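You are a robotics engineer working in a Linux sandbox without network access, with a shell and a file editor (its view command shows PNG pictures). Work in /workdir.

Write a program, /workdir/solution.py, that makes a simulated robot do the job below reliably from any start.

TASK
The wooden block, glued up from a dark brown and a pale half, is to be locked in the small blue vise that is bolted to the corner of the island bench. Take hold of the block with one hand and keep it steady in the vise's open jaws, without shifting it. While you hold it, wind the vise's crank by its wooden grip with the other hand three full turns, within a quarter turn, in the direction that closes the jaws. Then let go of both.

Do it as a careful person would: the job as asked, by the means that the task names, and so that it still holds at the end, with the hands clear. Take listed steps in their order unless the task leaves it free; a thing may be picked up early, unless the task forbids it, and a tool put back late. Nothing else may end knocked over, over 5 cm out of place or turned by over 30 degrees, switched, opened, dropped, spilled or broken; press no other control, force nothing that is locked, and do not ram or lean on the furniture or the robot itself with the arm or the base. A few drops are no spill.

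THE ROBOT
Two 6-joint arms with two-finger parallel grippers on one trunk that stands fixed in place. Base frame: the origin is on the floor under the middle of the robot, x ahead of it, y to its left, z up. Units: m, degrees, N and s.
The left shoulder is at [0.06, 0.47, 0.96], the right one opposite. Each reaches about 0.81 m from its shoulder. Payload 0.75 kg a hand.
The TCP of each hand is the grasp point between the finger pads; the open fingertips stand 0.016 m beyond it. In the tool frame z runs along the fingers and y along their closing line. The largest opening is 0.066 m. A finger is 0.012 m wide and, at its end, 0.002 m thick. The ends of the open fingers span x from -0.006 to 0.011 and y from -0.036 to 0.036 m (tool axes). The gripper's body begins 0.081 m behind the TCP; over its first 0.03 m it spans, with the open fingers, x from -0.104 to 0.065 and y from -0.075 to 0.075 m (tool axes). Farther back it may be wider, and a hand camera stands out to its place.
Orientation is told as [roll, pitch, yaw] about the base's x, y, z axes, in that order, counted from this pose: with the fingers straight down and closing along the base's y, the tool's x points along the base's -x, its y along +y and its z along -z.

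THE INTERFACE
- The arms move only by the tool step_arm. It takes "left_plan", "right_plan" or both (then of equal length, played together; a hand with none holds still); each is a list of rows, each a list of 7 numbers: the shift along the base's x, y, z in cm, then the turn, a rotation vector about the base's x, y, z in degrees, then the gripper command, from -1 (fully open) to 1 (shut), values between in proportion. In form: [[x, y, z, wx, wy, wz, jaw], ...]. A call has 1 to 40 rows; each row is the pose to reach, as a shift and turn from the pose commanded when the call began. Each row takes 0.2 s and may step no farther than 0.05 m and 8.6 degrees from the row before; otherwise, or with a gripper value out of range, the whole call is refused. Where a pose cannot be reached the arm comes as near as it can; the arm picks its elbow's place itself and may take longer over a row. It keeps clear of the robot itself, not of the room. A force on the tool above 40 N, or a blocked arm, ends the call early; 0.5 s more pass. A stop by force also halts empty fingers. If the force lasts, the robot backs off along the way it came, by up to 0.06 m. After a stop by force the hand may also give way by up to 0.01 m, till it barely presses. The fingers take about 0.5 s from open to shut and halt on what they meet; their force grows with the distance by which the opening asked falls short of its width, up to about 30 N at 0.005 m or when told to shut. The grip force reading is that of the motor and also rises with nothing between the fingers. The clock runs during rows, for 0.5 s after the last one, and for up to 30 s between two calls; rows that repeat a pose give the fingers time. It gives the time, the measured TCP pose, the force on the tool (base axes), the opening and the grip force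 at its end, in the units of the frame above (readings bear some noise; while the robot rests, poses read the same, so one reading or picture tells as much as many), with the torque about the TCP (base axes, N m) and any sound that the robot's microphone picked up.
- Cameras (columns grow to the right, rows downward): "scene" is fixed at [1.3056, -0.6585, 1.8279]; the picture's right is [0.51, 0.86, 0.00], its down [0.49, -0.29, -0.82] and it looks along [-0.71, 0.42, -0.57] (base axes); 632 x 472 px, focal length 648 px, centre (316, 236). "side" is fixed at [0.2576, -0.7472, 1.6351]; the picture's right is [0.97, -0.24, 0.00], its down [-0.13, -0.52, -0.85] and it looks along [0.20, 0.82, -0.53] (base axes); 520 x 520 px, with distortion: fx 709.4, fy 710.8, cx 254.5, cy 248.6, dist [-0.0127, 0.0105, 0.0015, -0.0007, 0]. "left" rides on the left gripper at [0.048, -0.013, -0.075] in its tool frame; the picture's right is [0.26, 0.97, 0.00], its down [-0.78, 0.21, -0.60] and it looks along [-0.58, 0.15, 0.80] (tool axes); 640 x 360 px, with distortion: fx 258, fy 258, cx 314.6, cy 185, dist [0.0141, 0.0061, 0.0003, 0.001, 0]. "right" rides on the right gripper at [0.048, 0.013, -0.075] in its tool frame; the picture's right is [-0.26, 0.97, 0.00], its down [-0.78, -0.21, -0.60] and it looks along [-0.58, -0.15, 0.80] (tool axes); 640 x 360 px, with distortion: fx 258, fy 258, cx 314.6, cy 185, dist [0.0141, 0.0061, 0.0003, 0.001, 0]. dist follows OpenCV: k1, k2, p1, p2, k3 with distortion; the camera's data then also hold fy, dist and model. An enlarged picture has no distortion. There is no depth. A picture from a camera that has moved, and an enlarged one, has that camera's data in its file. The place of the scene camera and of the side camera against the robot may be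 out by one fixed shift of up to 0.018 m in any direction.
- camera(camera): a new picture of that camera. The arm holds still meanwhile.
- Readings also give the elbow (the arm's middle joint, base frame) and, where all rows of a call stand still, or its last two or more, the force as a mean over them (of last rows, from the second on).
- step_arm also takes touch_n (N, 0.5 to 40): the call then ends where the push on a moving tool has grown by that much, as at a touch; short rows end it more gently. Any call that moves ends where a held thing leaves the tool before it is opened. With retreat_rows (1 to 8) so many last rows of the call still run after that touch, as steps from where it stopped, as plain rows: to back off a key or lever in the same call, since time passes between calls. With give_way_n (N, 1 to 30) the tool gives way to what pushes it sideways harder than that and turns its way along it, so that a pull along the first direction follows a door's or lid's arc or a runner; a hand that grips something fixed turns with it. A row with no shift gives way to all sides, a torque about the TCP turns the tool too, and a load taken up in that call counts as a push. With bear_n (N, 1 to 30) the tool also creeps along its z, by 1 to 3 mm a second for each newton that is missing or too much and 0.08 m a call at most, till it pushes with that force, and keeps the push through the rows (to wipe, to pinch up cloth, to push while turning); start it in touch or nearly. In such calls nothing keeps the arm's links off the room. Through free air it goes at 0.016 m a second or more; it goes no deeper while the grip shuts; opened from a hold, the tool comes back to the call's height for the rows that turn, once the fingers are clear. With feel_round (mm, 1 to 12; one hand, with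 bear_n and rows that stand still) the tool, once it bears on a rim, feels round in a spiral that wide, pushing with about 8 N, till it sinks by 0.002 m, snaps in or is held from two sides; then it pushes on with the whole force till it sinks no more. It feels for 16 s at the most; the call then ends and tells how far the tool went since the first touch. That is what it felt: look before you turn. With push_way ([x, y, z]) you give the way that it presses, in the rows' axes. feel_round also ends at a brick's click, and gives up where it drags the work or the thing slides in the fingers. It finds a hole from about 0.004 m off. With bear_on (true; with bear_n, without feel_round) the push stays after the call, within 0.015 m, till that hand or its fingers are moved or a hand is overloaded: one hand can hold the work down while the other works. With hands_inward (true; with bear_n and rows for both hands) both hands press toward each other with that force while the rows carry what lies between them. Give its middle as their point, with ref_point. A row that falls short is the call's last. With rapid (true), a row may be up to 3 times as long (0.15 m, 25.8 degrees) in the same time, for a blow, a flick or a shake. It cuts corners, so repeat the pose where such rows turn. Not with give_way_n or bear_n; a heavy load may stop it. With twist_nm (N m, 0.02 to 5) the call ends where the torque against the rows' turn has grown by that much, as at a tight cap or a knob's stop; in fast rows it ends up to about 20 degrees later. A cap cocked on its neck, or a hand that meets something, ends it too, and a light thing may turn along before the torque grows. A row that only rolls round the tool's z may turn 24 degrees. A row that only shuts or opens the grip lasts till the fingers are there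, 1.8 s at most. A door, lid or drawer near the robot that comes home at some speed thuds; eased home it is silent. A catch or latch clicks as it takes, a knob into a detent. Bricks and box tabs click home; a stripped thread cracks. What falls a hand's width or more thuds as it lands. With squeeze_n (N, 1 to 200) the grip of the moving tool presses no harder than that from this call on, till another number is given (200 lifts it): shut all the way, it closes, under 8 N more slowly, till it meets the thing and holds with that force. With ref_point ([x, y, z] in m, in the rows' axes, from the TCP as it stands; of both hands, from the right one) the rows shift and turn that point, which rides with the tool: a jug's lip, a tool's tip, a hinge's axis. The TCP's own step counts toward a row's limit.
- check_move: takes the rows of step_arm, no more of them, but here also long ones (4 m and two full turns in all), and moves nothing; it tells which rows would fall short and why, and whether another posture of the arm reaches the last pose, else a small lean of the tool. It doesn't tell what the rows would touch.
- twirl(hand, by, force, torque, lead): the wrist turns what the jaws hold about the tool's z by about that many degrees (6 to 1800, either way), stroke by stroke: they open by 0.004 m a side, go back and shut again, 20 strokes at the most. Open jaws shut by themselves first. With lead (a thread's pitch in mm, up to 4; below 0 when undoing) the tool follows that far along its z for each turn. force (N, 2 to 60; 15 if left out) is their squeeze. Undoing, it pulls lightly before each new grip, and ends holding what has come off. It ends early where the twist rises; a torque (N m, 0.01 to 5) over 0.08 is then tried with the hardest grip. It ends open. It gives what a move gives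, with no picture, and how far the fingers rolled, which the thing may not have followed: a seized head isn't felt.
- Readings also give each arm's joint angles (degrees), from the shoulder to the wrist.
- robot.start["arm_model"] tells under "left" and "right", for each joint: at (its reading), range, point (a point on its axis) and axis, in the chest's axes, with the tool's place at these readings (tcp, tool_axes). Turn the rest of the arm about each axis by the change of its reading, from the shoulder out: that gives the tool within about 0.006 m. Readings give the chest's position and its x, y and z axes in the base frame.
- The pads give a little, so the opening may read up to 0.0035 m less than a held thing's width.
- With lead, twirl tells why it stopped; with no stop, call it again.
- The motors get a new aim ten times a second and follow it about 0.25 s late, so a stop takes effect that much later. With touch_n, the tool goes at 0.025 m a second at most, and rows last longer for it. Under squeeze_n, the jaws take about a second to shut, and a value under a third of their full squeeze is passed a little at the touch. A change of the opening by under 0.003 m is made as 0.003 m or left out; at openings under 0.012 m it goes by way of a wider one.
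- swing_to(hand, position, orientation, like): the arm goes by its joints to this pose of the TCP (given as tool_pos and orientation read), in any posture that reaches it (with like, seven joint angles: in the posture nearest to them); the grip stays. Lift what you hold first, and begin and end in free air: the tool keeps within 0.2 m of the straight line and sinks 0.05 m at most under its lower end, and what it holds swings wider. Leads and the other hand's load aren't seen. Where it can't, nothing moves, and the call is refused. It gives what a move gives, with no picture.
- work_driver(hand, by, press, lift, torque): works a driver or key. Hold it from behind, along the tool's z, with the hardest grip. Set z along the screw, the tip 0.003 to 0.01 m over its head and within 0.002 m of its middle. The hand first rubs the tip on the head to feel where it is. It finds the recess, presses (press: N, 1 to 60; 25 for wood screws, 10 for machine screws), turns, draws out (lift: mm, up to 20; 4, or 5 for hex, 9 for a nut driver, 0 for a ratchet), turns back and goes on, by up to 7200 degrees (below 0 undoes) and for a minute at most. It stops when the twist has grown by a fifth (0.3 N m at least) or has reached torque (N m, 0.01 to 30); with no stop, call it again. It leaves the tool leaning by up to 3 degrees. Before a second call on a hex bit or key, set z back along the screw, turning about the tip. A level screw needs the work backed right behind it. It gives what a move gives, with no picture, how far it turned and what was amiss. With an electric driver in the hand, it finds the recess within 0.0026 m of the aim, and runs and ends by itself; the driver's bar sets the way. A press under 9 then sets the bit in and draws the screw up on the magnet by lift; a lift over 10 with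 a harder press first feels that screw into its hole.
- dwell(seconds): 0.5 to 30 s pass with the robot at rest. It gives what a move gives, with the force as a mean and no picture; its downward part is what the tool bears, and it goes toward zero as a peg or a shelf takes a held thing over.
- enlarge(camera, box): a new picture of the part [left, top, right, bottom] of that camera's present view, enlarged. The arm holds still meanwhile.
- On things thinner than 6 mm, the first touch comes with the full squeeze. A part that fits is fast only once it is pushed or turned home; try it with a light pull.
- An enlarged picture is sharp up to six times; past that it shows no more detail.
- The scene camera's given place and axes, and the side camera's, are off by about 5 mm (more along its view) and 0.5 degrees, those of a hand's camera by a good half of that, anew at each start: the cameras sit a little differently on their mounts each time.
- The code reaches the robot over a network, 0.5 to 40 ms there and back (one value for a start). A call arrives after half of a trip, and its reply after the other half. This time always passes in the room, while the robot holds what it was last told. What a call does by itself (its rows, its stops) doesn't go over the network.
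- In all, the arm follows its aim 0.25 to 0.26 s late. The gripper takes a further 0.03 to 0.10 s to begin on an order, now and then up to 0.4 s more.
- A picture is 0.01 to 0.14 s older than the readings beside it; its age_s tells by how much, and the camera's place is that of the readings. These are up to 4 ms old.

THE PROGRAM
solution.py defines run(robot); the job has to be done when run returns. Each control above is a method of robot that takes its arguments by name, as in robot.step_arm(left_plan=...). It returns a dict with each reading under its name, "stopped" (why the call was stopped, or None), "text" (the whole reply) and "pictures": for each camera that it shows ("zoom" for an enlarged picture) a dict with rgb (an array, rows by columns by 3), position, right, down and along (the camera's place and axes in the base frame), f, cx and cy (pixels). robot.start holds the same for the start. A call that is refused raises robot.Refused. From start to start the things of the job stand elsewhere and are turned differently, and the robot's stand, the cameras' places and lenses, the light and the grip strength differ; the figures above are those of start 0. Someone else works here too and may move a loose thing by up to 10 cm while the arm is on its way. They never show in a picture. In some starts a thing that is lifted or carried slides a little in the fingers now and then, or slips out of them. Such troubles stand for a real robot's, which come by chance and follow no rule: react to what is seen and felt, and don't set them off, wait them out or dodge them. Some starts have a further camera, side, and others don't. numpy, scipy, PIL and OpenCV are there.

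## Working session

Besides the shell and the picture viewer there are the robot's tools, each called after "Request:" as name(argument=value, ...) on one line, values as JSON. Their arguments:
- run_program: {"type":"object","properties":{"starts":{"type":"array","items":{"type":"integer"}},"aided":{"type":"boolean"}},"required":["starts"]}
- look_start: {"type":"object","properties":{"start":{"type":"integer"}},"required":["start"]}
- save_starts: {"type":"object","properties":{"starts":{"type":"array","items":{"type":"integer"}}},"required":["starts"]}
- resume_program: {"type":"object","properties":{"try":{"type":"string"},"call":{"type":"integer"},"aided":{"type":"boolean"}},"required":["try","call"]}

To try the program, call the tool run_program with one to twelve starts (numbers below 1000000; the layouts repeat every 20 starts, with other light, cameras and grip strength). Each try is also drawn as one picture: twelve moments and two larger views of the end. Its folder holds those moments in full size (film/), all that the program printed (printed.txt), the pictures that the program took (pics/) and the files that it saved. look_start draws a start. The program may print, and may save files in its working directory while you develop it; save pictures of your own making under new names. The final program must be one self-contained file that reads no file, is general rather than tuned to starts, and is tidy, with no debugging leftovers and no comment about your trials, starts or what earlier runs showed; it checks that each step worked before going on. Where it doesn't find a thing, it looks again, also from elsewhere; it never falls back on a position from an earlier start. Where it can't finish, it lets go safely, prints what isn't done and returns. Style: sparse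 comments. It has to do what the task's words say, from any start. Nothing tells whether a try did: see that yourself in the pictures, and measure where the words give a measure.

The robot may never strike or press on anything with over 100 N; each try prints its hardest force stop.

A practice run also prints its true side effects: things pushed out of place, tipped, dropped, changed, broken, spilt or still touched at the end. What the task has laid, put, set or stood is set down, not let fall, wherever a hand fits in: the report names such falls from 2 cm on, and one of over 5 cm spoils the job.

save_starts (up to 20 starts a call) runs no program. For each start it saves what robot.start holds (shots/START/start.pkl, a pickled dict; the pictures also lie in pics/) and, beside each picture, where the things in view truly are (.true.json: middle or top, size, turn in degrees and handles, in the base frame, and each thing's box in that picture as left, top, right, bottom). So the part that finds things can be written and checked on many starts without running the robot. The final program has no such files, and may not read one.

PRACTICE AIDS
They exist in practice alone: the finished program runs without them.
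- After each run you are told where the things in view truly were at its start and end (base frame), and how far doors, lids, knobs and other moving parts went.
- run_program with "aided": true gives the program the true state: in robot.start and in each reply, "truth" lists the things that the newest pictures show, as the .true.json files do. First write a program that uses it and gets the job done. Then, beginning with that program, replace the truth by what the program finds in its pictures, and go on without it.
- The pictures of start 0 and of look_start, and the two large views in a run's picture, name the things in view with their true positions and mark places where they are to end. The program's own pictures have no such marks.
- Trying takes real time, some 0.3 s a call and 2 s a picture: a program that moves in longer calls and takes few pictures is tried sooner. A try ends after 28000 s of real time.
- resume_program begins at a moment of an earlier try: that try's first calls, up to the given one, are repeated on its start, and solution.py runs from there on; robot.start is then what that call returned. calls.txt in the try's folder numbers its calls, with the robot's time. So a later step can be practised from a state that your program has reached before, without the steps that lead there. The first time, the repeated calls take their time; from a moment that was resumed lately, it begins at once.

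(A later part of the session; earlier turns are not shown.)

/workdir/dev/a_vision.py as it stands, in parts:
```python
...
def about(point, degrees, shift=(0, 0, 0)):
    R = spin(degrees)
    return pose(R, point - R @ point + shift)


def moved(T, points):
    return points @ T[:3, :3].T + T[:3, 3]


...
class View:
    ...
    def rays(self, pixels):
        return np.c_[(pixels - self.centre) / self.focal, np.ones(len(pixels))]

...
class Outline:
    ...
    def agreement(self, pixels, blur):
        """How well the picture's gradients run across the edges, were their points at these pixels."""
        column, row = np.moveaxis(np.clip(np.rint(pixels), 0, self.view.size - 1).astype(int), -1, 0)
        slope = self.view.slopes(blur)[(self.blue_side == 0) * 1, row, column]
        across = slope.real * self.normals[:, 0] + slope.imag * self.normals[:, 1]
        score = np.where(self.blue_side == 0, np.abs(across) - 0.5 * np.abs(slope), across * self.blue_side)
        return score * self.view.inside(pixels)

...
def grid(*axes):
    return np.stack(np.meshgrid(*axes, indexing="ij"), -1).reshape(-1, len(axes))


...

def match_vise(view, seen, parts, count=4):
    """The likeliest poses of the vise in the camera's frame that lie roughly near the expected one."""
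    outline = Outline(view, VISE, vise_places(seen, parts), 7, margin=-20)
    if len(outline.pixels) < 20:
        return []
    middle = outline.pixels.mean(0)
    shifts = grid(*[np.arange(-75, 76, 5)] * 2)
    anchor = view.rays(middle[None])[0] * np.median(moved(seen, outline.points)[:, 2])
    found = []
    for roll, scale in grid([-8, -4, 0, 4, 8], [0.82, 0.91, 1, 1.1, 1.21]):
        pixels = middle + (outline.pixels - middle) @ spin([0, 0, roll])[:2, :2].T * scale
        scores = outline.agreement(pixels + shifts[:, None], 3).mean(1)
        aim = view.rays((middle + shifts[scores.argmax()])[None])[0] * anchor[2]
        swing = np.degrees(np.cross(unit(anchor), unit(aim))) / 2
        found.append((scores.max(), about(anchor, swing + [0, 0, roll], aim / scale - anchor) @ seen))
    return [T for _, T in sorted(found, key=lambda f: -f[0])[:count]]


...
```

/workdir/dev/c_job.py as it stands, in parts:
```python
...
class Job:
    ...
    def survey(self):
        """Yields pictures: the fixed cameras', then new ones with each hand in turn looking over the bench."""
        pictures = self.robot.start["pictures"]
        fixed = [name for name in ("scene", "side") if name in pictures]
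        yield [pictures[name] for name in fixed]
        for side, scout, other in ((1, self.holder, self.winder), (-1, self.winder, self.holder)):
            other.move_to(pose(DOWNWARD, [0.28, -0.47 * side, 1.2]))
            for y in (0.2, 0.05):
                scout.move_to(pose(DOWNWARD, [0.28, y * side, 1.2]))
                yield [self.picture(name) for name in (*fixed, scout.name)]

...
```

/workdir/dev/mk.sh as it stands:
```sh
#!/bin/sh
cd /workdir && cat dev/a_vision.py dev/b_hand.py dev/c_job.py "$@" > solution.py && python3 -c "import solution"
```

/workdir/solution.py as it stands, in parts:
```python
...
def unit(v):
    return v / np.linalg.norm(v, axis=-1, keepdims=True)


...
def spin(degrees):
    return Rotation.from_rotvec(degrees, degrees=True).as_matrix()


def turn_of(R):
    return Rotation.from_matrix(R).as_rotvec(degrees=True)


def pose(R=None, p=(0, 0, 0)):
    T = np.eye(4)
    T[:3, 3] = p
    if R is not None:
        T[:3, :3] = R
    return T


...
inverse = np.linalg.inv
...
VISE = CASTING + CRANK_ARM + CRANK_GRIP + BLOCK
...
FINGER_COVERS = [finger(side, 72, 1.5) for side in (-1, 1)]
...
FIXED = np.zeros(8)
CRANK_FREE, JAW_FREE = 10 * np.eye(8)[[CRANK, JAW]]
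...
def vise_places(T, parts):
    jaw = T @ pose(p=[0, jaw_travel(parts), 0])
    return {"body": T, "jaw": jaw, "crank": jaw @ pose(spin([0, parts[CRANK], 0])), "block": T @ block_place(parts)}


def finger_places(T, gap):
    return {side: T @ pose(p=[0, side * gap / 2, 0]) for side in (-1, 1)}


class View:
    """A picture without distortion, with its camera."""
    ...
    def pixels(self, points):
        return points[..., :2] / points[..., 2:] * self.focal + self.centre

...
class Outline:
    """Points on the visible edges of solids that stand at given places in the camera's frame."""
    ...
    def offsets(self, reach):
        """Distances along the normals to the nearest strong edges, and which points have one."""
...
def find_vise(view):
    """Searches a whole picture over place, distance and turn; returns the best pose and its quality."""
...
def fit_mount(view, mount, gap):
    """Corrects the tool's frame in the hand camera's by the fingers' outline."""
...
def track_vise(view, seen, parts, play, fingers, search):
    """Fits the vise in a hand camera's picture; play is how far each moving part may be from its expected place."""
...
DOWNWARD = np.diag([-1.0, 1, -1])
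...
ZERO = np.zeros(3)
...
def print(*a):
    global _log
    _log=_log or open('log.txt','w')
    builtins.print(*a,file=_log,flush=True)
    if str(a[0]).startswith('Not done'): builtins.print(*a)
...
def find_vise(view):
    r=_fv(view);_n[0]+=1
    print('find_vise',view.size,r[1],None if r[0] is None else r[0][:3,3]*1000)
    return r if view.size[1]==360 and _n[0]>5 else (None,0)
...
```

```bash
cd /workdir && ls runs | tail -8; ls runs/018_start9; cat dev/e9.py; grep -v "mv " runs/018_start9/log.txt | cut -c1-230 | head -70
```

```text
015_start0
015_start17
016_start17
016_start5
017_start2
017_start6
017_start7
018_start9
calls.txt
film
film.png
log.txt
pics
printed.txt
solution.py


_fv=find_vise;_n=[0]
def find_vise(view):
    r=_fv(view);_n[0]+=1
    print('find_vise',view.size,r[1],None if r[0] is None else r[0][:3,3]*1000)
    return r if view.size[1]==360 and _n[0]>5 else (None,0)
def _work(self):
    self.locate_vise()
    self.take_block()
    self.winder.swing_to(self.crank_vantages()[0], WINDING_POSTURE)
    self.take_grip()
    while self.parts[CRANK]<120: self.turn_crank(20)
    self.winder.withdraw()
    print('forget',self.parts[CRANK]);self.parts[CRANK]=0
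    self.take_grip()
    print('found',self.parts[CRANK])
    for _ in range(6): self.turn_crank(20)
    self.holder.withdraw();self.take_block()
    for _ in range(3): self.turn_crank(20)
    self.let_go()
    self.check_clamped()
Job.work=_work
find_vise [632 472] 0.7217741935483871 [533.2 -11.7 876.3]
find_vise [520 520] 0.7610619469026548 [544.4 -12.8 885.1]
find_vise [632 472] 0.7217741935483871 [533.2 -11.7 876. ]
find_vise [520 520] 0.7654867256637168 [544.4 -12.8 885.1]
find_vise [640 360] 0.5680272108843537 [546.6   1.2 903.6]
find_vise [632 472] 0.7459677419354839 [533.2 -11.7 876.2]
find_vise [520 520] 0.7477876106194691 [544.5 -13.  885.4]
find_vise [640 360] 0.6510791366906474 [547.5   1.2 905.4]
look l t24 q0.70 m0.86 pos [-121.1  145.   178.9] err [ 5.7  1.7 11.9] [-0.9  1.6  0.9] lag[  1.  -79.9  14.3] c0.0 j0.0  |[540, 141, 935] 0.0 0 0.0
look l t27 q0.71 m0.86 pos [-56.1 148.  146.5] err [ 6.5  2.4 12.5] [-1.1  1.3  1. ] lag[  3.9 -85.4   5. ] c0.0 j0.0  |[540, 141, 935] 0.0 0 0.0
   block q0.77 [-0.   0.2  0.4]
look l t30 q0.66 m0.86 pos [ -8.1 143.  131.6] err [ 7.4  3.5 13.6] [-1.4  1.4  1.2] lag[  4.7 -84.4   3.8] c0.0 j0.0  |[540, 141, 935] 0.0 0 0.0
   block q0.71 [-0.2  0.2  0.4]
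look l t32 q0.69 m0.86 pos [ -6.2 144.6 128.4] err [ 7.2  3.8 13.2] [-1.3  1.3  1.2] lag[  2.4 -85.6   4.4] c0.0 j0.0  |[540, 141, 935] 0.0 0 0.0
   block q0.75 [-0.3  0.3  0.3]
look l t35 q0.61 m0.86 pos [ -5.3 141.7 101.9] err [ 6.6  4.  13.6] [-1.1  1.3  1.4] lag[  2.8 -84.2  -0.3] c0.0 j0.0  |[540, 141, 935] 0.0 0 0.0
   block q0.75 [-0.3  0.3  0.2]
   open l 0 -> 0.0354 14.9 pos [ -4.4 142.6  87.1]
look r t44 q0.40 m0.77 pos [ -71.3 -219.9   87.8] err [0. 0. 0.] [0. 0. 0.] lag[ 0.7 -0.8  3.8] c0.0 j0.0  |[540, 143, 935] 0.0 0 0.0
look r t48 q0.45 m0.77 pos [-107.4 -236.7  126.8] err [-9.3 13.   5.6] [-6.1 -4.2  4.9] lag[-1.2 -1.1 12.7] c0.5 j0.0  |[540, 143, 935] 0.0 0 0.0
look r t53 q0.60 m0.77 pos [  -7.8 -146.6   74.3] err [-9.2 22.2  5.1] [-6.1 -6.   5.3] lag[3.6 1.7 7.2] c-0.4 j0.0  |[540, 143, 935] 0.0 0 0.0
look r t55 q0.63 m0.77 pos [  -3.7 -114.    69.6] err [-9.3 21.9  6.2] [-6.2 -6.5  5.3] lag[2.9 2.4 8.1] c-0.6 j0.0  |[540, 143, 935] 0.0 0 0.0
grip t55 q0.80 a   -0.5 r68.0 u -3.5 v-58.9 dy-0.0 F[-12.6, -7.9, 3.4] lag[2.9 2.4 8.1] g66.0 L[ -4.1 142.6  87.1]  |[540, 143, 935] 0.0 0 0.0 
look r t58 q0.60 m0.77 pos [ -5.  -53.5  70.4] err [-9.9 21.9  7.9] [-6.  -6.9  5.1] lag[3.  2.9 8.7] c-0.2 j0.0  |[540, 143, 935] 0.0 0 0.0
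grip t58 q0.80 a   -0.2 r68.1 u -5.3 v 1.3 dy 0.2 F[-11.9, -9.7, 2.6] lag[3.  2.9 8.7] g66.0 L[ -4.  142.5  87.1]  |[540, 143, 935] 0.0 0 0.0 
   open r 0 -> 0.0198 12.3 pos [ -4.2 -53.4  69.4]
grip t63 q0.80 a   18.5 r68.2 u -1.7 v 1.9 dy-0.4 F[-18.5, -12.9, 4.3] lag[3.1 3.1 7.4] g19.8 L[ -3.9 142.6  87. ]  |[540, 143, 935] 0.0 0 18.9 
grip t65 q0.79 a   39.1 r68.1 u  1.6 v 1.9 dy-0.9 F[-16.6, -11.9, 4.9] lag[1.9 3.6 6.4] g19.0 L[ -3.9 142.6  87. ]  |[540, 143, 935] 0.0 0 39.9 
grip t67 q0.77 a   61.1 r67.8 u  5.1 v 2.2 dy-1.6 F[-16.7, -9.1, 7.3] lag[0.2 4.  7.6] g17.4 L[ -3.9 142.6  87. ]  |[540, 143, 935] 0.0 0 62.0 
grip t69 q0.79 a   80.5 r67.2 u  8.3 v 2.3 dy-2.2 F[-13.5, -10.0, 7.4] lag[0.6 4.4 6.2] g16.4 L[ -4.1 142.7  86.8]  |[540, 143, 935] 0.0 0 81.1 
grip t71 q0.78 a  101.2 r67.4 u 11.5 v 2.2 dy-2.7 F[-15.1, -14.2, 8.6] lag[-1.7  7.8  6.5] g15.9 L[ -4.1 142.7  86.7]  |[540, 142, 935] 0.0 0 101.6 
grip t72 q0.84 a  105.4 r67.5 u 11.8 v 2.3 dy-3.7 F[16.7, 4.9, 5.2] lag[-11.1  13.   -0.8] g15.6 L[ -4.2 142.4  86.9]  |[541, 142, 935] 0.0 0 105.8 
grip t74 q0.83 a  123.6 r67.7 u  8.8 v 2.8 dy-4.1 F[12.0, 1.6, 3.7] lag[-11.8  17.1   6.6] g16.4 L[ -4.2 142.5  87. ]  |[541, 142, 935] 0.0 0 123.5 
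   open r 0.066 -> 0.066 0.1 pos [ 64.1 -52.3 -43.1]
forget 123.61886277720964
look r t84 q0.46 m0.77 pos [ -62.8 -220.5   95. ] err [-7.9 19.4  1.4] [-6.1 -5.8  5.6] lag[-1.1 -1.6 15.9] c12.1 j0.0  |[540, 142, 935] 0.0 0 125.5
look r t88 q0.50 m0.77 pos [   6.3 -157.2   75.5] err [-7.5 18.2  1.2] [-5.6 -6.1  5.5] lag[3.9 1.6 7.9] c18.0 j0.0  |[541, 142, 935] 0.0 0 125.5
look r t90 q0.50 m0.77 pos [  19.4 -112.2   66.7] err [-7.5 19.1  3.5] [-5.6 -6.5  5.5] lag[3.  2.1 9.1] c18.6 j0.0  |[541, 142, 935] 0.0 0 125.5
grip t90 q0.40 a   18.6 r68.0 u -2.8 v-57.6 dy 0.0 F[-13.1, -8.2, 3.5] lag[3.  2.1 9.1] g66.0 L[ -4.1 142.5  86.9]  |[541, 142, 935] 0.0 0 125.5 NOTFOUND
look r t96 q0.49 m0.77 pos [ -73.5 -220.8   91.8] err [-12.1  19.7   1.8] [-6.1 -6.5  5.1] lag[-2.5  1.  16.3] c49.9 j0.0  |[541, 142, 935] 0.0 0 125.5
look r t101 q0.47 m0.77 pos [  49.5 -147.3   49.4] err [-11.8  26.4   0.9] [-5.6 -6.5  4.5] lag[3.  3.1 8.7] c50.0 j0.0  |[541, 142, 935] 0.0 0 125.6
look r t103 q0.42 m0.77 pos [  58.6 -117.9   45.6] err [-7.5 20.5  4. ] [-6.1 -6.7  5.2] lag[3.4 3.3 8.9] c52.3 j0.0  |[541, 142, 935] 0.0 0 125.6
grip t103 q0.29 a   52.3 r68.0 u  3.1 v-64.1 dy 0.0 F[-15.4, -7.5, 3.5] lag[3.4 3.3 8.9] g66.0 L[ -3.9 142.5  86.9]  |[541, 142, 935] 0.0 0 125.6 NOTFOUND
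look r t110 q0.61 m0.77 pos [ -72.7 -221.3   96.8] err [-12.   21.    2.1] [-6.2 -6.3  5. ] lag[-1.9  0.5 15.3] c126.6 j0.0  |[541, 142, 935] 0.0 0 125.6
look r t124 q0.49 m0.77 pos [  65.2 -152.   -32.3] err [-7.9 21.4  8. ] [-7.2 -6.7  5.7] lag[3.9 2.6 8.4] c123.9 j0.0  |[541, 143, 935] 0.0 0 125.7
look r t126 q0.42 m0.77 pos [  68.2 -106.7  -45.4] err [-9.3 24.7  6. ] [-6.5 -5.9  5.7] lag[2.9 2.3 9.6] c125.4 j0.0  |[541, 143, 935] 0.0 0 125.7
grip t126 q0.73 a  125.9 r68.2 u 14.0 v-56.1 dy 1.7 F[-14.4, -7.7, 7.5] lag[2.9 2.3 9.6] g66.0 L[ -3.8 142.6  86.8]  |[541, 143, 935] 0.0 0 125.7 
look r t129 q0.45 m0.77 pos [ 66.4 -49.6 -43.9] err [-10.1  25.4   7. ] [-6.3 -6.3  5.3] lag[ 3.1  4.1 10. ] c125.8 j0.0  |[541, 143, 935] 0.0 0 125.7
grip t129 q0.74 a  125.8 r68.0 u 11.9 v 2.5 dy 0.2 F[-15.2, -9.8, 7.3] lag[ 3.1  4.1 10. ] g66.0 L[ -3.8 142.6  86.8]  |[541, 143, 935] 0.0 0 125.7 
   open r 0 -> 0.0153 11.4 pos [ 67.  -48.9 -45.1]
found 125.81239744567513
grip t136 q0.70 a  144.1 r68.3 u 13.0 v 2.6 dy-0.3 F[16.6, 9.7, -0.4] lag[ 0.6  4.2 19.6] g15.6 L[ -3.8 142.5  86.9]  |[541, 143, 935] 0.0 0 144.3 
grip t137 q0.79 a  167.4 r69.0 u 16.4 v 2.6 dy-0.7 F[18.5, 11.3, -3.5] lag[ 1.1  4.3 24.3] g14.8 L[ -3.8 142.5  86.9]  |[541, 143, 935] 0.0 0 167.9 
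grip t138 q0.71 a  189.8 r69.0 u 16.5 v 1.8 dy-0.3 F[19.1, 11.7, -5.9] lag[ 1.2  4.5 27.4] g14.8 L[ -3.8 142.5  86.9]  |[541, 143, 935] 0.0 0 191.1 
grip t140 q0.61 a  211.8 r68.3 u 15.2 v 1.2 dy-0.0 F[18.9, 12.3, -5.5] lag[ 0.7  4.8 28.3] g15.1 L[ -3.8 142.5  86.9]  |[541, 143, 935] 0.0 0 213.8 
grip t141 q0.74 a  233.2 r67.6 u 12.7 v 0.6 dy 0.8 F[19.0, 13.4, -6.1] lag[-0.2  4.8 28.5] g15.6 L[ -3.9 142.5  87. ]  |[541, 143, 935] 0.0 0 235.3 
grip t143 q0.65 a  254.1 r66.7 u  9.6 v 0.5 dy 0.7 F[20.9, 14.0, -16.7] lag[-1.7  5.4 28.6] g16.1 L[ -3.9 142.4  87. ]  |[541, 143, 935] 0.0 0 256.1 
   open l 0.066 -> 0.066 0.0 pos [ -3.7 142.4  86.4]
look l t153 q0.57 m0.86 pos [-129.5  138.6  170.3] err [ 4.6  0.3 10.5] [-0.5  1.3  1.4] lag[  1.1 -81.3  11.1] c254.1 j0.0  |[541, 142, 935] 0.0 0 258.1
look l t156 q0.56 m0.86 pos [-57.8 146.9 144.5] err [ 5.6  0.9 11.4] [-0.7  0.7  1.6] lag[  5.6 -85.7   3.9] c254.1 j0.0  |[541, 142, 935] 0.0 0 258.4
   block q0.67 [-0.2  0.8  0.8]
look l t159 q0.61 m0.86 pos [ -6.9 145.2 131. ] err [ 5.6  2.2 13.4] [-1.1  0.8  2.1] lag[  4.2 -86.    4.3] c254.1 j0.0  |[541, 142, 935] 0.0 0 258.8
   block q0.47 [-0.   1.8 -0.7]
look l t161 q0.63 m0.86 pos [ -5.4 144.7 128.7] err [ 6.1  3.6 13.2] [-1.4  0.8  1. ] lag[  1.9 -84.6   4.7] c254.1 j0.0  |[541, 142, 935] 0.0 0 259.1
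   block q0.68 [ 0.3  1.8 -0. ]
look l t167 q0.65 m0.86 pos [ -3.8 143.7  97.3] err [ 6.7  4.1 13.3] [-1.4  0.9  1.5] lag[  2.1 -86.    2.5] c254.1 j0.0  |[541, 142, 935] 0.0 0 259.7
   block q0.61 [ 0.4  1.8 -0. ]
   open l 0 -> 0.0356 13.9 pos [ -3.7 142.6  86.7]
grip t173 q0.73 a  271.6 r66.8 u  6.9 v-0.7 dy 1.3 F[20.8, 17.0, -18.3] lag[-3.2  5.1 38.4] g16.9 L[ -3.8 142.4  86.8]  |[541, 142, 935] -1.0 0 272.9 
grip t175 q0.79 a  285.9 r67.1 u  4.3 v-2.5 dy 2.7 F[16.6, 13.0, -16.2] lag[ 1.1  2.3 45.8] g17.7 L[ -3.8 142.3  86.8]  |[541, 142, 935] -1.0 0 286.6 
```

```bash
cd /workdir && ls runs/018_start9/pics | grep png | head -30; cat dev/mont.py; grep -n "camera" runs/018_start9/calls.txt | head -20
```

```text
000_left.png
000_right.png
000_scene.png
000_side.png
004_scene.png
005_side.png
006_left.png
009_scene.png
010_side.png
011_left.png
015_left.png
017_left.png
020_left.png
022_left.png
025_left.png
032_right.png
035_right.png
038_right.png
040_right.png
041_right.png
043_right.png
044_right.png
048_right.png
050_right.png
053_right.png
055_right.png
057_right.png
060_right.png
062_right.png
069_right.png
import cv2,sys,glob,numpy as np
def mont(ims,cols,out,w=640):
    ims=[cv2.resize(m,(w,int(m.shape[0]*w/m.shape[1])),interpolation=cv2.INTER_AREA if m.shape[1]>w else cv2.INTER_CUBIC) for m in ims]
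    rows=[]
    for i in range(0,len(ims),cols):
        r=ims[i:i+cols];H=max(m.shape[0] for m in r)
        o=np.zeros((H,w*cols,3),np.uint8)
        for j,m in enumerate(r): o[:m.shape[0],j*w:j*w+w]=m
        rows.append(o)
    cv2.imwrite(out,np.vstack(rows))
if __name__=='__main__':
    cols=int(sys.argv[1]);w=int(sys.argv[2]);ims=[]
    for f in sys.argv[3:]:
        m=cv2.imread(f);cv2.putText(m,f.split('/')[1][:14]+' '+f.split('/')[-1][:-4] if f.count('/')>1 else f,(3,14),0,0.5,(0,255,255),1);ims.append(m)
    mont(ims,cols,'/workdir/dev/m0.png',w)
3:3 6.7 s camera
4:4 6.8 s camera
5:5 6.8 s camera
7:7 14.2 s camera
8:8 14.2 s camera
9:9 14.3 s camera
12:12 24.5 s camera
14:14 27.2 s camera
16:16 30.1 s camera
18:18 31.5 s camera
21:21 35.0 s camera
26:26 44.2 s camera
28:28 48.4 s camera
30:30 53.4 s camera
32:32 55.3 s camera
33:33 55.4 s camera
35:35 57.9 s camera
36:36 58.0 s camera
39:39 63.1 s camera
41:41 65.1 s camera
```

```bash
cd /workdir && python3 dev/mont.py 2 640 runs/018_start9/pics/032_right.png runs/018_start9/pics/035_right.png runs/018_start9/pics/038_right.png runs/018_start9/pics/043_right.png
```

```text
(no output)
```

View /workdir/dev/m0.png

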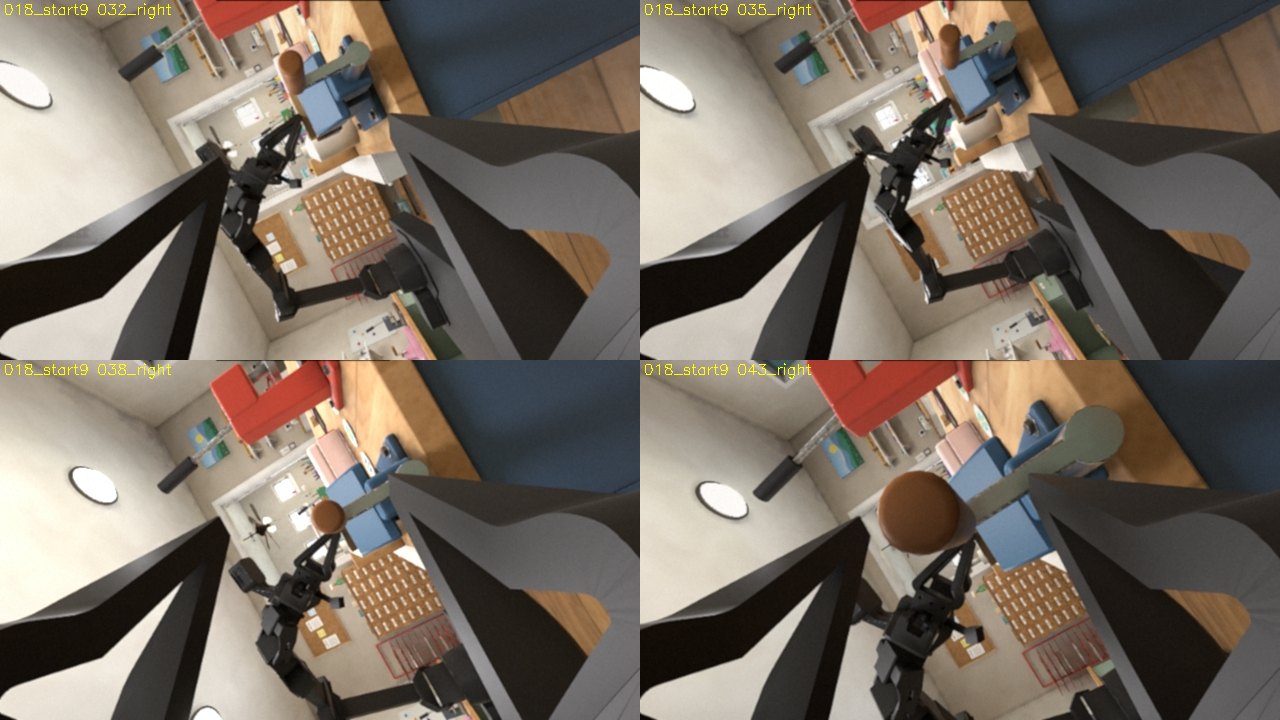

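```bash
cd /workdir && cat runs/018_start9/pics/032_right.json | head -40; ls dev; sed -n 1,40p dev/t_gq.py
```

```text
{"position": [0.4685, -0.3074, 0.9786], "right": [-0.5233, 0.1524, -0.8383], "down": [-0.8513, -0.0508, 0.5223], "along": [0.037, 0.9871, 0.1563], "f": 258.0, "cx": 314.6, "cy": 185.0, "fy": 258.0, "dist": [0.0141, 0.0061, 0.0003, 0.001, 0], "model": "radial", "age_s": 0.043}D.json
a_vision.py
b_hand.py
b_hand_old.py
b_hand_v13.py
c_job.py
c_job_v13.py
dbg.py
e1.py
e2.py
e3.py
e4.py
e5.py
e6.py
e7.py
e8.py
e9.py
fitfinger.py
fitmodel.py
k2.py
k3.py
k4.py
kin.py
lib.py
m0.png
m1.png
mk.sh
mont.py
sum.py
t_desc.py
t_gq.py
t_gq2.py
t_gq3.py
t_grip.py
t_grip2.py
t_hand.py
t_rev.py
t_scene.py
tri.py
vis.py
import sys,json,re,glob,pickle;sys.path.insert(0,'/workdir')
from solution import *
from PIL import Image
def load(f):
    d=json.load(open(f.replace('.png','.json')));d['rgb']=np.array(Image.open(f).convert('RGB'));return d
def cases(run):
    L=[l for l in open(f'/workdir/runs/{run}/log.txt') if l.startswith(('grip','look'))]
    pics=sorted(glob.glob(f'/workdir/runs/{run}/pics/*.png'));off=len(pics)-len(L)
    v0=View(load('/workdir/start0/pics/000_right.png'))
    T=pose(spin([0,0,-.2])@spin([0,.5,0])@DOWNWARD,[.3005,-.4702,1.1578])
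    first=[pics[i+off] for i,l in enumerate(L) if l.startswith('look r')][0]
    mount,q=fit_mount(View(load(first)),inverse(v0.place)@T,0.066)
    j=Job.__new__(Job);j.forward=1
    for i,l in enumerate(L):
        m=re.match(r'grip t\d+ q(\S+) a *(\S+) r\S+ u *(\S+) v *(\S+) .* g(\S+) L',l)
        if not m: continue
        q,a,u,v,g=map(float,m.groups())
        hand=j.facing_crank(u/1000*j.across()+v/1000*Y)
        yield pics[i+off],q,mount@inverse(hand)@pose(p=-grip_middle(0)),finger_places(mount,g/1000)
def fitgrip(view,crank,fingers,model):
    place=lambda x:{"crank":crank@pose(p=x/1000),**fingers}
    x,q=align(view,model,place,[10,5,10],grid(np.arange(-12.,13),[-4,0,4],np.arange(-12.,13)),FINGER_COVERS)
    return x,q,place
if __name__=='__main__':
    out=[]
    for run in('016_start5','017_start7'):
        cs=sorted(cases(run),key=lambda c:c[1])
        for f,q0,crank,fingers in cs[:3]+cs[-1:]:
            view=View(load(f));x,q,place=fitgrip(view,crank,fingers,CRANK_GRIP)
            o=Outline(view,CRANK_GRIP,place(x),covers=FINGER_COVERS);off,fo=o.offsets(2)
            c=o.pixels.mean(0).astype(int);im=np.clip(view.rgb*1.6,0,255).astype(np.uint8)
            im=cv2.resize(im[c[1]-75:c[1]+75,c[0]-75:c[0]+75],None,fx=2,fy=2,interpolation=cv2.INTER_CUBIC)
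            for p,a,b in zip(o.pixels,off,fo): cv2.circle(im,tuple(int(t) for t in (p-c+75.5)*2),1,(0,255,0) if b and abs(a)<1 else (255,0,0),-1)
            print(f[-13:],q0,round(q,2),x.round(1),len(off));out.append(im)
    Image.fromarray(np.vstack([np.hstack(out[:4]),np.hstack(out[4:])])).save('/workdir/dev/m0.png')
```

```bash
cd /workdir && dev/mk.sh && cat > dev/t_far.py <<'EOF'
import sys,json,time;sys.path.insert(0,'/workdir')
import solution as S
from solution import *
from PIL import Image
np.set_printoptions(precision=1,suppress=True,linewidth=170)
def load(f):
    d=json.load(open(f.replace('.png','.json')));d['rgb']=np.array(Image.open(f).convert('RGB'));return d
R='/workdir/runs/018_start9/pics/'
vise,q=find_vise(View(load(R+'011_left.png')));print(vise[:3,3]*1000,turn_of(vise[:3,:3]),q)
v0=View(load('/workdir/start0/pics/000_right.png'))
T=pose(spin([0,0,-.2])@spin([0,.5,0])@DOWNWARD,[.3005,-.4702,1.1578])
nominal=inverse(v0.place)@T
out=[]
for n in('032','035'):
    view=View(load(R+n+'_right.png'))
    mount,q=fit_mount(view,nominal,0.066)
    read=inverse(vise)@view.place@nominal
    for name,err,te in(('none',ZERO,ZERO),('late',np.array([-9.3,21.9,3])/1000,np.array([-6.1,-6,5.3]))):
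        true=pose(spin(te)@read[:3,:3],read[:3,3]+err)
        seen=mount@inverse(true);fingers=finger_places(mount,0.066)
        for c in (-15,0,15):
            parts=FIXED.copy();parts[0]=c
            T2,p,q=track_vise(view,seen,parts,CRANK_FREE,fingers,True)
            t=inverse(T2)@mount
            print(n,name,c,round(q,2),(t[:3,3]-read[:3,3])*1000,turn_of(t[:3,:3]@read[:3,:3].T),p[0].round(1))
            if c==0:
                o=Outline(view,VISE,{**vise_places(T2,p),**fingers},covers=FINGER_COVERS);off,fo=o.offsets(2)
                o0=Outline(view,VISE,{**vise_places(seen,parts),**fingers},covers=FINGER_COVERS)
                im=cv2.resize(np.clip(view.rgb,0,255).astype(np.uint8)[0:160,240:440],None,fx=3,fy=3,interpolation=cv2.INTER_CUBIC)
                for pp,a,b in zip(o.pixels,off,fo): cv2.circle(im,tuple(int(t) for t in (pp-[240,0]+.5)*3),1,(0,255,0) if b and abs(a)<1 else (255,0,0),-1)
                print('   shift',o.pixels.mean(0)-o0.pixels.mean(0),len(o.pixels))
                out.append(im)
Image.fromarray(np.vstack([np.hstack(out[:2]),np.hstack(out[2:])])).save('/workdir/dev/m0.png')
EOF
python3 dev/t_far.py
```

```text
[547.5   1.2 905.4] [ 0.7 -0.4  0. ] 0.6510791366906474
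032 none -15 0.25 [-18.9   1.8  -7.5] [-1.3 -2.3  3.7] -12.0
032 none 0 0.48 [-10.2  10.2   5.6] [-5.5 -4.1  5.2] 1.6
   shift [-18.3 -15.4] 166
032 none 15 0.39 [-1.2  4.4  6.9] [-3.3 -0.1  6. ] 7.8
032 late -15 0.53 [-9.6 16.7  2.6] [-5.7 -5.9  5.6] 0.2
032 late 0 0.5 [-9.1 15.8  2.8] [-5.7 -5.9  5.7] 0.6
   shift [-0.3 -0.6] 166
032 late 15 0.52 [-7.5 17.7  3.4] [-5.8 -5.4  5.8] 1.6
035 none -15 0.17 [-17.2  16.8  -9.8] [-2.2 -0.3  1.1] -14.7
035 none 0 0.32 [-7.6 -4.8  4.6] [-3.4 -1.8  4.7] 5.8
   shift [-15.6 -12.8] 161
035 none 15 0.32 [-1.4 -2.  10. ] [-3.7  0.8  4.7] 8.1
035 late -15 0.33 [-19.8  12.2  -3.9] [-5.4 -6.1  7.1] -15.0
035 late 0 0.54 [-6.2 14.1  2.9] [-6.4 -5.3  5.6] 0.8
   shift [-2.2  3.3] 167
035 late 15 0.52 [-4.7 14.5  3.5] [-6.3 -4.9  5.8] 1.7
```

View /workdir/dev/m0.png

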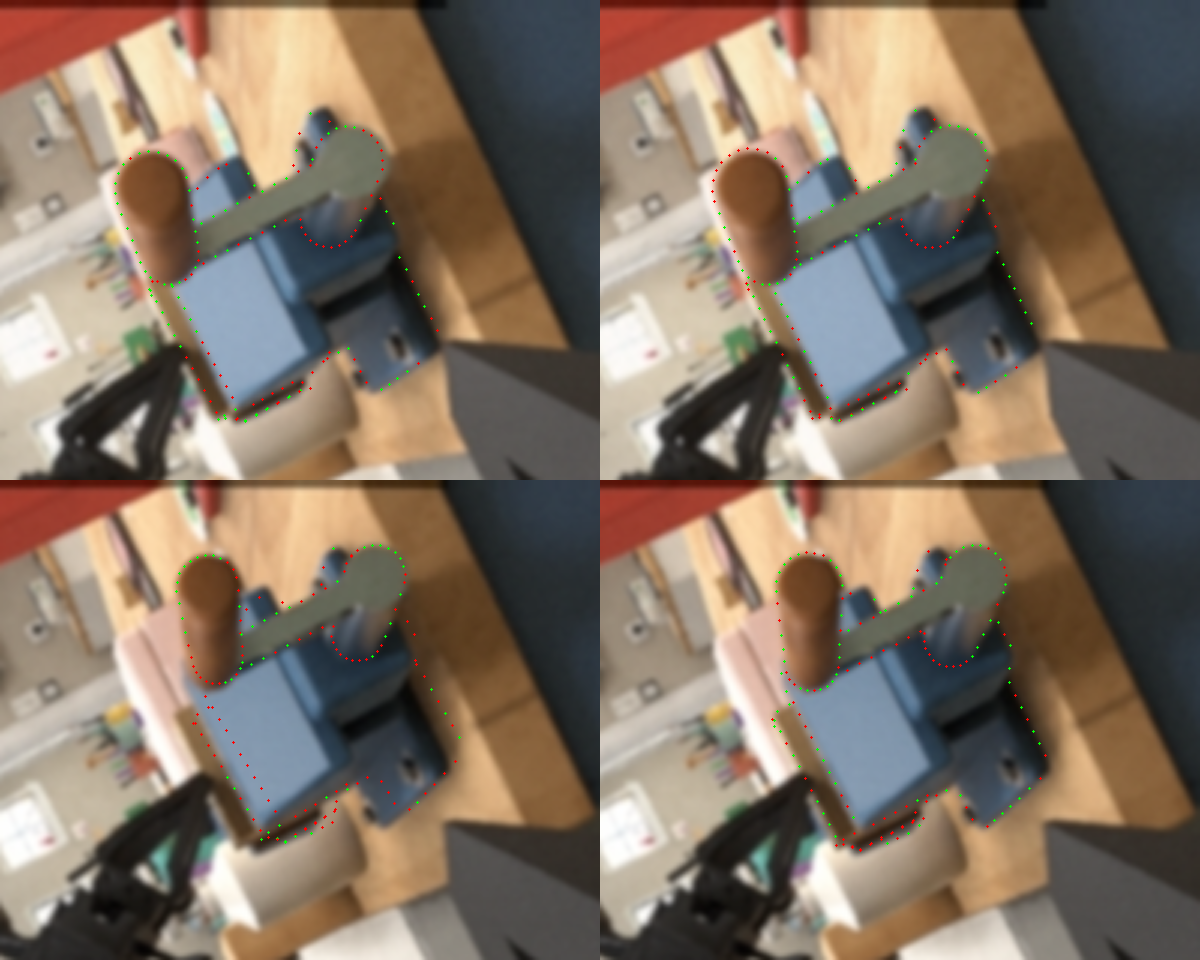

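```bash
cd /workdir && nproc && ls runs && cat > dev/t_far2.py <<'EOF'
import os;os.environ['OMP_NUM_THREADS']='1';os.environ['OPENBLAS_NUM_THREADS']='1'
import sys,json,time,re,glob;sys.path.insert(0,'/workdir')
import solution as S
from solution import *
from PIL import Image
from multiprocessing import Pool
cv2.setNumThreads(1)
np.set_printoptions(precision=1,suppress=True,linewidth=170)
def load(f):
    d=json.load(open(f.replace('.png','.json')));d['rgb']=np.array(Image.open(f).convert('RGB'));return d
v0=View(load('/workdir/start0/pics/000_right.png'))
T=pose(spin([0,0,-.2])@spin([0,.5,0])@DOWNWARD,[.3005,-.4702,1.1578])
nominal=inverse(v0.place)@T
def case(run):
    f=sorted(p for p in glob.glob(f'/workdir/runs/{run}/pics/*_right.png') if '/000_' not in p)[0]
    view=View(load(f));mount,q=fit_mount(view,nominal,0.066);fingers=finger_places(mount,0.066)
    vise,_=find_vise(View(load(f'/workdir/runs/{run}/pics/000_scene.png')))
    seen=mount@inverse(inverse(vise)@view.place@nominal)
    best=(None,None,0)
    for k in range(4):
        r=track_vise(view,seen,FIXED.copy(),FIXED,fingers,True);seen=r[0]
        if r[2]>best[2]:best=r
    return view,mount,fingers,best[0],best[2]
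def one(run):
    view,mount,fingers,seen0,q0=case(run)
    true=inverse(seen0)@mount;rng=np.random.default_rng(1);res=[]
    for k in range(10):
        read=pose(spin(unit(rng.normal(size=3))*rng.uniform(5,11))@true[:3,:3],true[:3,3]+unit(rng.normal(size=3))*rng.uniform(.01,.028))
        seen=mount@inverse(read);row=[]
        for p in range(3):
            t0=time.process_time()
            seen,parts,q=max((track_vise(view,seen,FIXED+c*np.eye(8)[0],CRANK_FREE,fingers,True) for c in ((-15,0,15) if p==0 else (parts[0],))),key=lambda f:f[2])
            t=inverse(seen)@mount
            row+=[q,np.linalg.norm(t[:3,3]-true[:3,3])*1000]
        res.append(row)
    return run,q0,np.array(res)
if __name__=='__main__':
    with Pool(os.cpu_count()) as P:
        for run,q0,r in P.imap(one,sys.argv[1:]):
            print(run,round(q0,2),' || '.join(f"q{r[:,2*p].min():.2f}/{np.median(r[:,2*p]):.2f} e{np.median(r[:,2*p+1]):.0f}/{r[:,2*p+1].max():.0f} n<.4:{(r[:,2*p]<.4).sum()}" for p in range(3)),flush=True)
EOF
time python3 dev/t_far2.py 018_start9 017_start2 017_start6 017_start7 016_start5 016_start17 015_start0
```

```text
2
002_start1
002_start19
003_start1
004_start13
004_start14
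004_start18
004_start3
004_start5
004_start7
005_start0
005_start17
005_start4
005_start8
006_start8
007_start8
008_start8
009_start8
010_start0
010_start8
011_start8
012_start8
013_start0
013_start17
014_start0
014_start17
015_start0
015_start17
016_start17
016_start5
017_start2
017_start6
017_start7
018_start9
018_start9 0.59 q0.33/0.54 e3/31 n<.4:2 || q0.33/0.55 e2/39 n<.4:1 || q0.33/0.54 e2/42 n<.4:1
017_start2 0.56 q0.33/0.56 e4/22 n<.4:1 || q0.43/0.58 e1/8 n<.4:0 || q0.44/0.56 e0/4 n<.4:0
017_start6 0.64 q0.35/0.65 e2/24 n<.4:1 || q0.35/0.64 e1/23 n<.4:1 || q0.35/0.64 e1/25 n<.4:1
017_start7 0.57 q0.39/0.49 e4/24 n<.4:1 || q0.42/0.54 e2/21 n<.4:0 || q0.51/0.56 e2/8 n<.4:0
016_start5 0.7 q0.41/0.65 e2/10 n<.4:0 || q0.48/0.69 e1/2 n<.4:0 || q0.46/0.69 e1/2 n<.4:0
016_start17 0.65 q0.39/0.64 e2/29 n<.4:1 || q0.41/0.64 e1/24 n<.4:0 || q0.62/0.64 e1/1 n<.4:0
015_start0 0.63 q0.36/0.60 e5/30 n<.4:1 || q0.58/0.63 e2/3 n<.4:0 || q0.61/0.64 e2/3 n<.4:0
real	1m58.526s
user	3m28.475s
sys	0m0.183s
```

```bash
cd /workdir && cat > dev/t_far3.py <<'EOF'
from t_far2 import *
import t_far2
MODE=os.environ['MODE']
def match2(view, seen, parts, count=4):
    outline = Outline(view, VISE, vise_places(seen, parts), 7, margin=-20)
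    if len(outline.pixels) < 20:
        return []
    middle = outline.pixels.mean(0)
    shifts = grid(*[np.arange(-75, 76, 5)] * 2)
    anchor = view.rays(middle[None])[0] * np.median(moved(seen, outline.points)[:, 2])
    found = []
    for roll, scale in grid([-8, -4, 0, 4, 8], [0.82, 0.91, 1, 1.1, 1.21]):
        pixels = middle + (outline.pixels - middle) @ spin([0, 0, roll])[:2, :2].T * scale
        scores = outline.agreement(pixels + shifts[:, None], 3).mean(1)
        aim = view.rays((middle + shifts[scores.argmax()])[None])[0] * anchor[2]
        swing = np.degrees(np.cross(unit(anchor), unit(aim)))
        found.append((scores.max(), swing,roll,aim / scale - anchor))
    found=sorted(found, key=lambda f: -f[0])
    if MODE=='full': return [about(anchor,s+[0,0,r],d)@seen for _,s,r,d in found[:4]]
    if MODE=='tilts': return [about(anchor,s*.8+[a,b,r],d)@seen for _,s,r,d in found[:2] for a,b in((0,0),(5,0),(-5,0),(0,5),(0,-5))]
S.match_vise=match2
if __name__=='__main__':
    with Pool(os.cpu_count()) as P:
        for run,q0,r in P.imap(one,sys.argv[1:]):
            print(run,round(q0,2),' || '.join(f"q{r[:,2*p].min():.2f}/{np.median(r[:,2*p]):.2f} e{np.median(r[:,2*p+1]):.0f}/{r[:,2*p+1].max():.0f} n<.4:{(r[:,2*p]<.4).sum()}" for p in range(3)),flush=True)
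EOF
cd dev; for m in full tilts; do echo $m; MODE=$m python3 t_far3.py 018_start9 017_start2 017_start6 017_start7 016_start5 016_start17 015_start0; done
```

```text
full
018_start9 0.57 q0.36/0.52 e5/13 n<.4:3 || q0.40/0.55 e3/5 n<.4:1 || q0.38/0.53 e3/5 n<.4:1
017_start2 0.56 q0.41/0.55 e4/24 n<.4:0 || q0.40/0.58 e2/6 n<.4:1 || q0.54/0.56 e1/2 n<.4:0
017_start6 0.65 q0.56/0.64 e1/3 n<.4:0 || q0.62/0.64 e1/1 n<.4:0 || q0.62/0.63 e0/1 n<.4:0
017_start7 0.55 q0.36/0.52 e4/18 n<.4:2 || q0.33/0.54 e2/20 n<.4:1 || q0.34/0.56 e2/21 n<.4:1
016_start5 0.7 q0.47/0.65 e1/5 n<.4:0 || q0.46/0.69 e0/2 n<.4:0 || q0.47/0.69 e0/1 n<.4:0
016_start17 0.65 q0.58/0.64 e1/6 n<.4:0 || q0.62/0.63 e1/2 n<.4:0 || q0.62/0.64 e1/2 n<.4:0
015_start0 0.63 q0.46/0.61 e3/8 n<.4:0 || q0.61/0.62 e3/3 n<.4:0 || q0.62/0.63 e2/3 n<.4:0
tilts
018_start9 0.57 q0.45/0.58 e2/6 n<.4:0 || q0.54/0.56 e2/2 n<.4:0 || q0.52/0.54 e2/3 n<.4:0
017_start2 0.58 q0.53/0.59 e3/10 n<.4:0 || q0.56/0.58 e1/3 n<.4:0 || q0.56/0.58 e0/3 n<.4:0
017_start6 0.65 q0.63/0.66 e2/3 n<.4:0 || q0.63/0.64 e0/1 n<.4:0 || q0.63/0.64 e0/1 n<.4:0
017_start7 0.56 q0.42/0.52 e4/17 n<.4:0 || q0.47/0.56 e2/7 n<.4:0 || q0.54/0.55 e2/2 n<.4:0
016_start5 0.7 q0.63/0.67 e1/3 n<.4:0 || q0.67/0.70 e0/1 n<.4:0 || q0.69/0.70 e0/1 n<.4:0
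016_start17 0.66 q0.57/0.66 e1/9 n<.4:0 || q0.61/0.65 e1/4 n<.4:0 || q0.63/0.66 e1/2 n<.4:0
015_start0 0.63 q0.54/0.62 e2/7 n<.4:0 || q0.62/0.64 e1/1 n<.4:0 || q0.62/0.64 e0/1 n<.4:0
```

```bash
cd /workdir && python3 - <<'EOF'
p='dev/a_vision.py';s=open(p).read()
s=s.replace('def match_vise(view, seen, parts, count=4):','def match_vise(view, seen, parts):')
old='''        swing = np.degrees(np.cross(unit(anchor), unit(aim))) / 2
        found.append((scores.max(), about(anchor, swing + [0, 0, roll], aim / scale - anchor) @ seen))
    return [T for _, T in sorted(found, key=lambda f: -f[0])[:count]]
'''
new='''        swing = 0.8 * np.degrees(np.cross(unit(anchor), unit(aim)))
        found.append((scores.max(), swing + [0, 0, roll], aim / scale - anchor))
    return [about(anchor, turn + tilt, shift) @ seen for _, turn, shift in sorted(found, key=lambda f: -f[0])[:2]
            for tilt in ([0, 0, 0], [5, 0, 0], [-5, 0, 0], [0, 5, 0], [0, -5, 0])]
'''
assert old in s;s=s.replace(old,new);open(p,'w').write(s)
p='dev/c_job.py';s=open(p).read()
assert 'for y in (0.2, 0.05):' in s
s=s.replace('for y in (0.2, 0.05):','for y in (0.28, 0.15):');open(p,'w').write(s)
EOF
dev/mk.sh dev/dbg.py
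```

```text
(no output)
```

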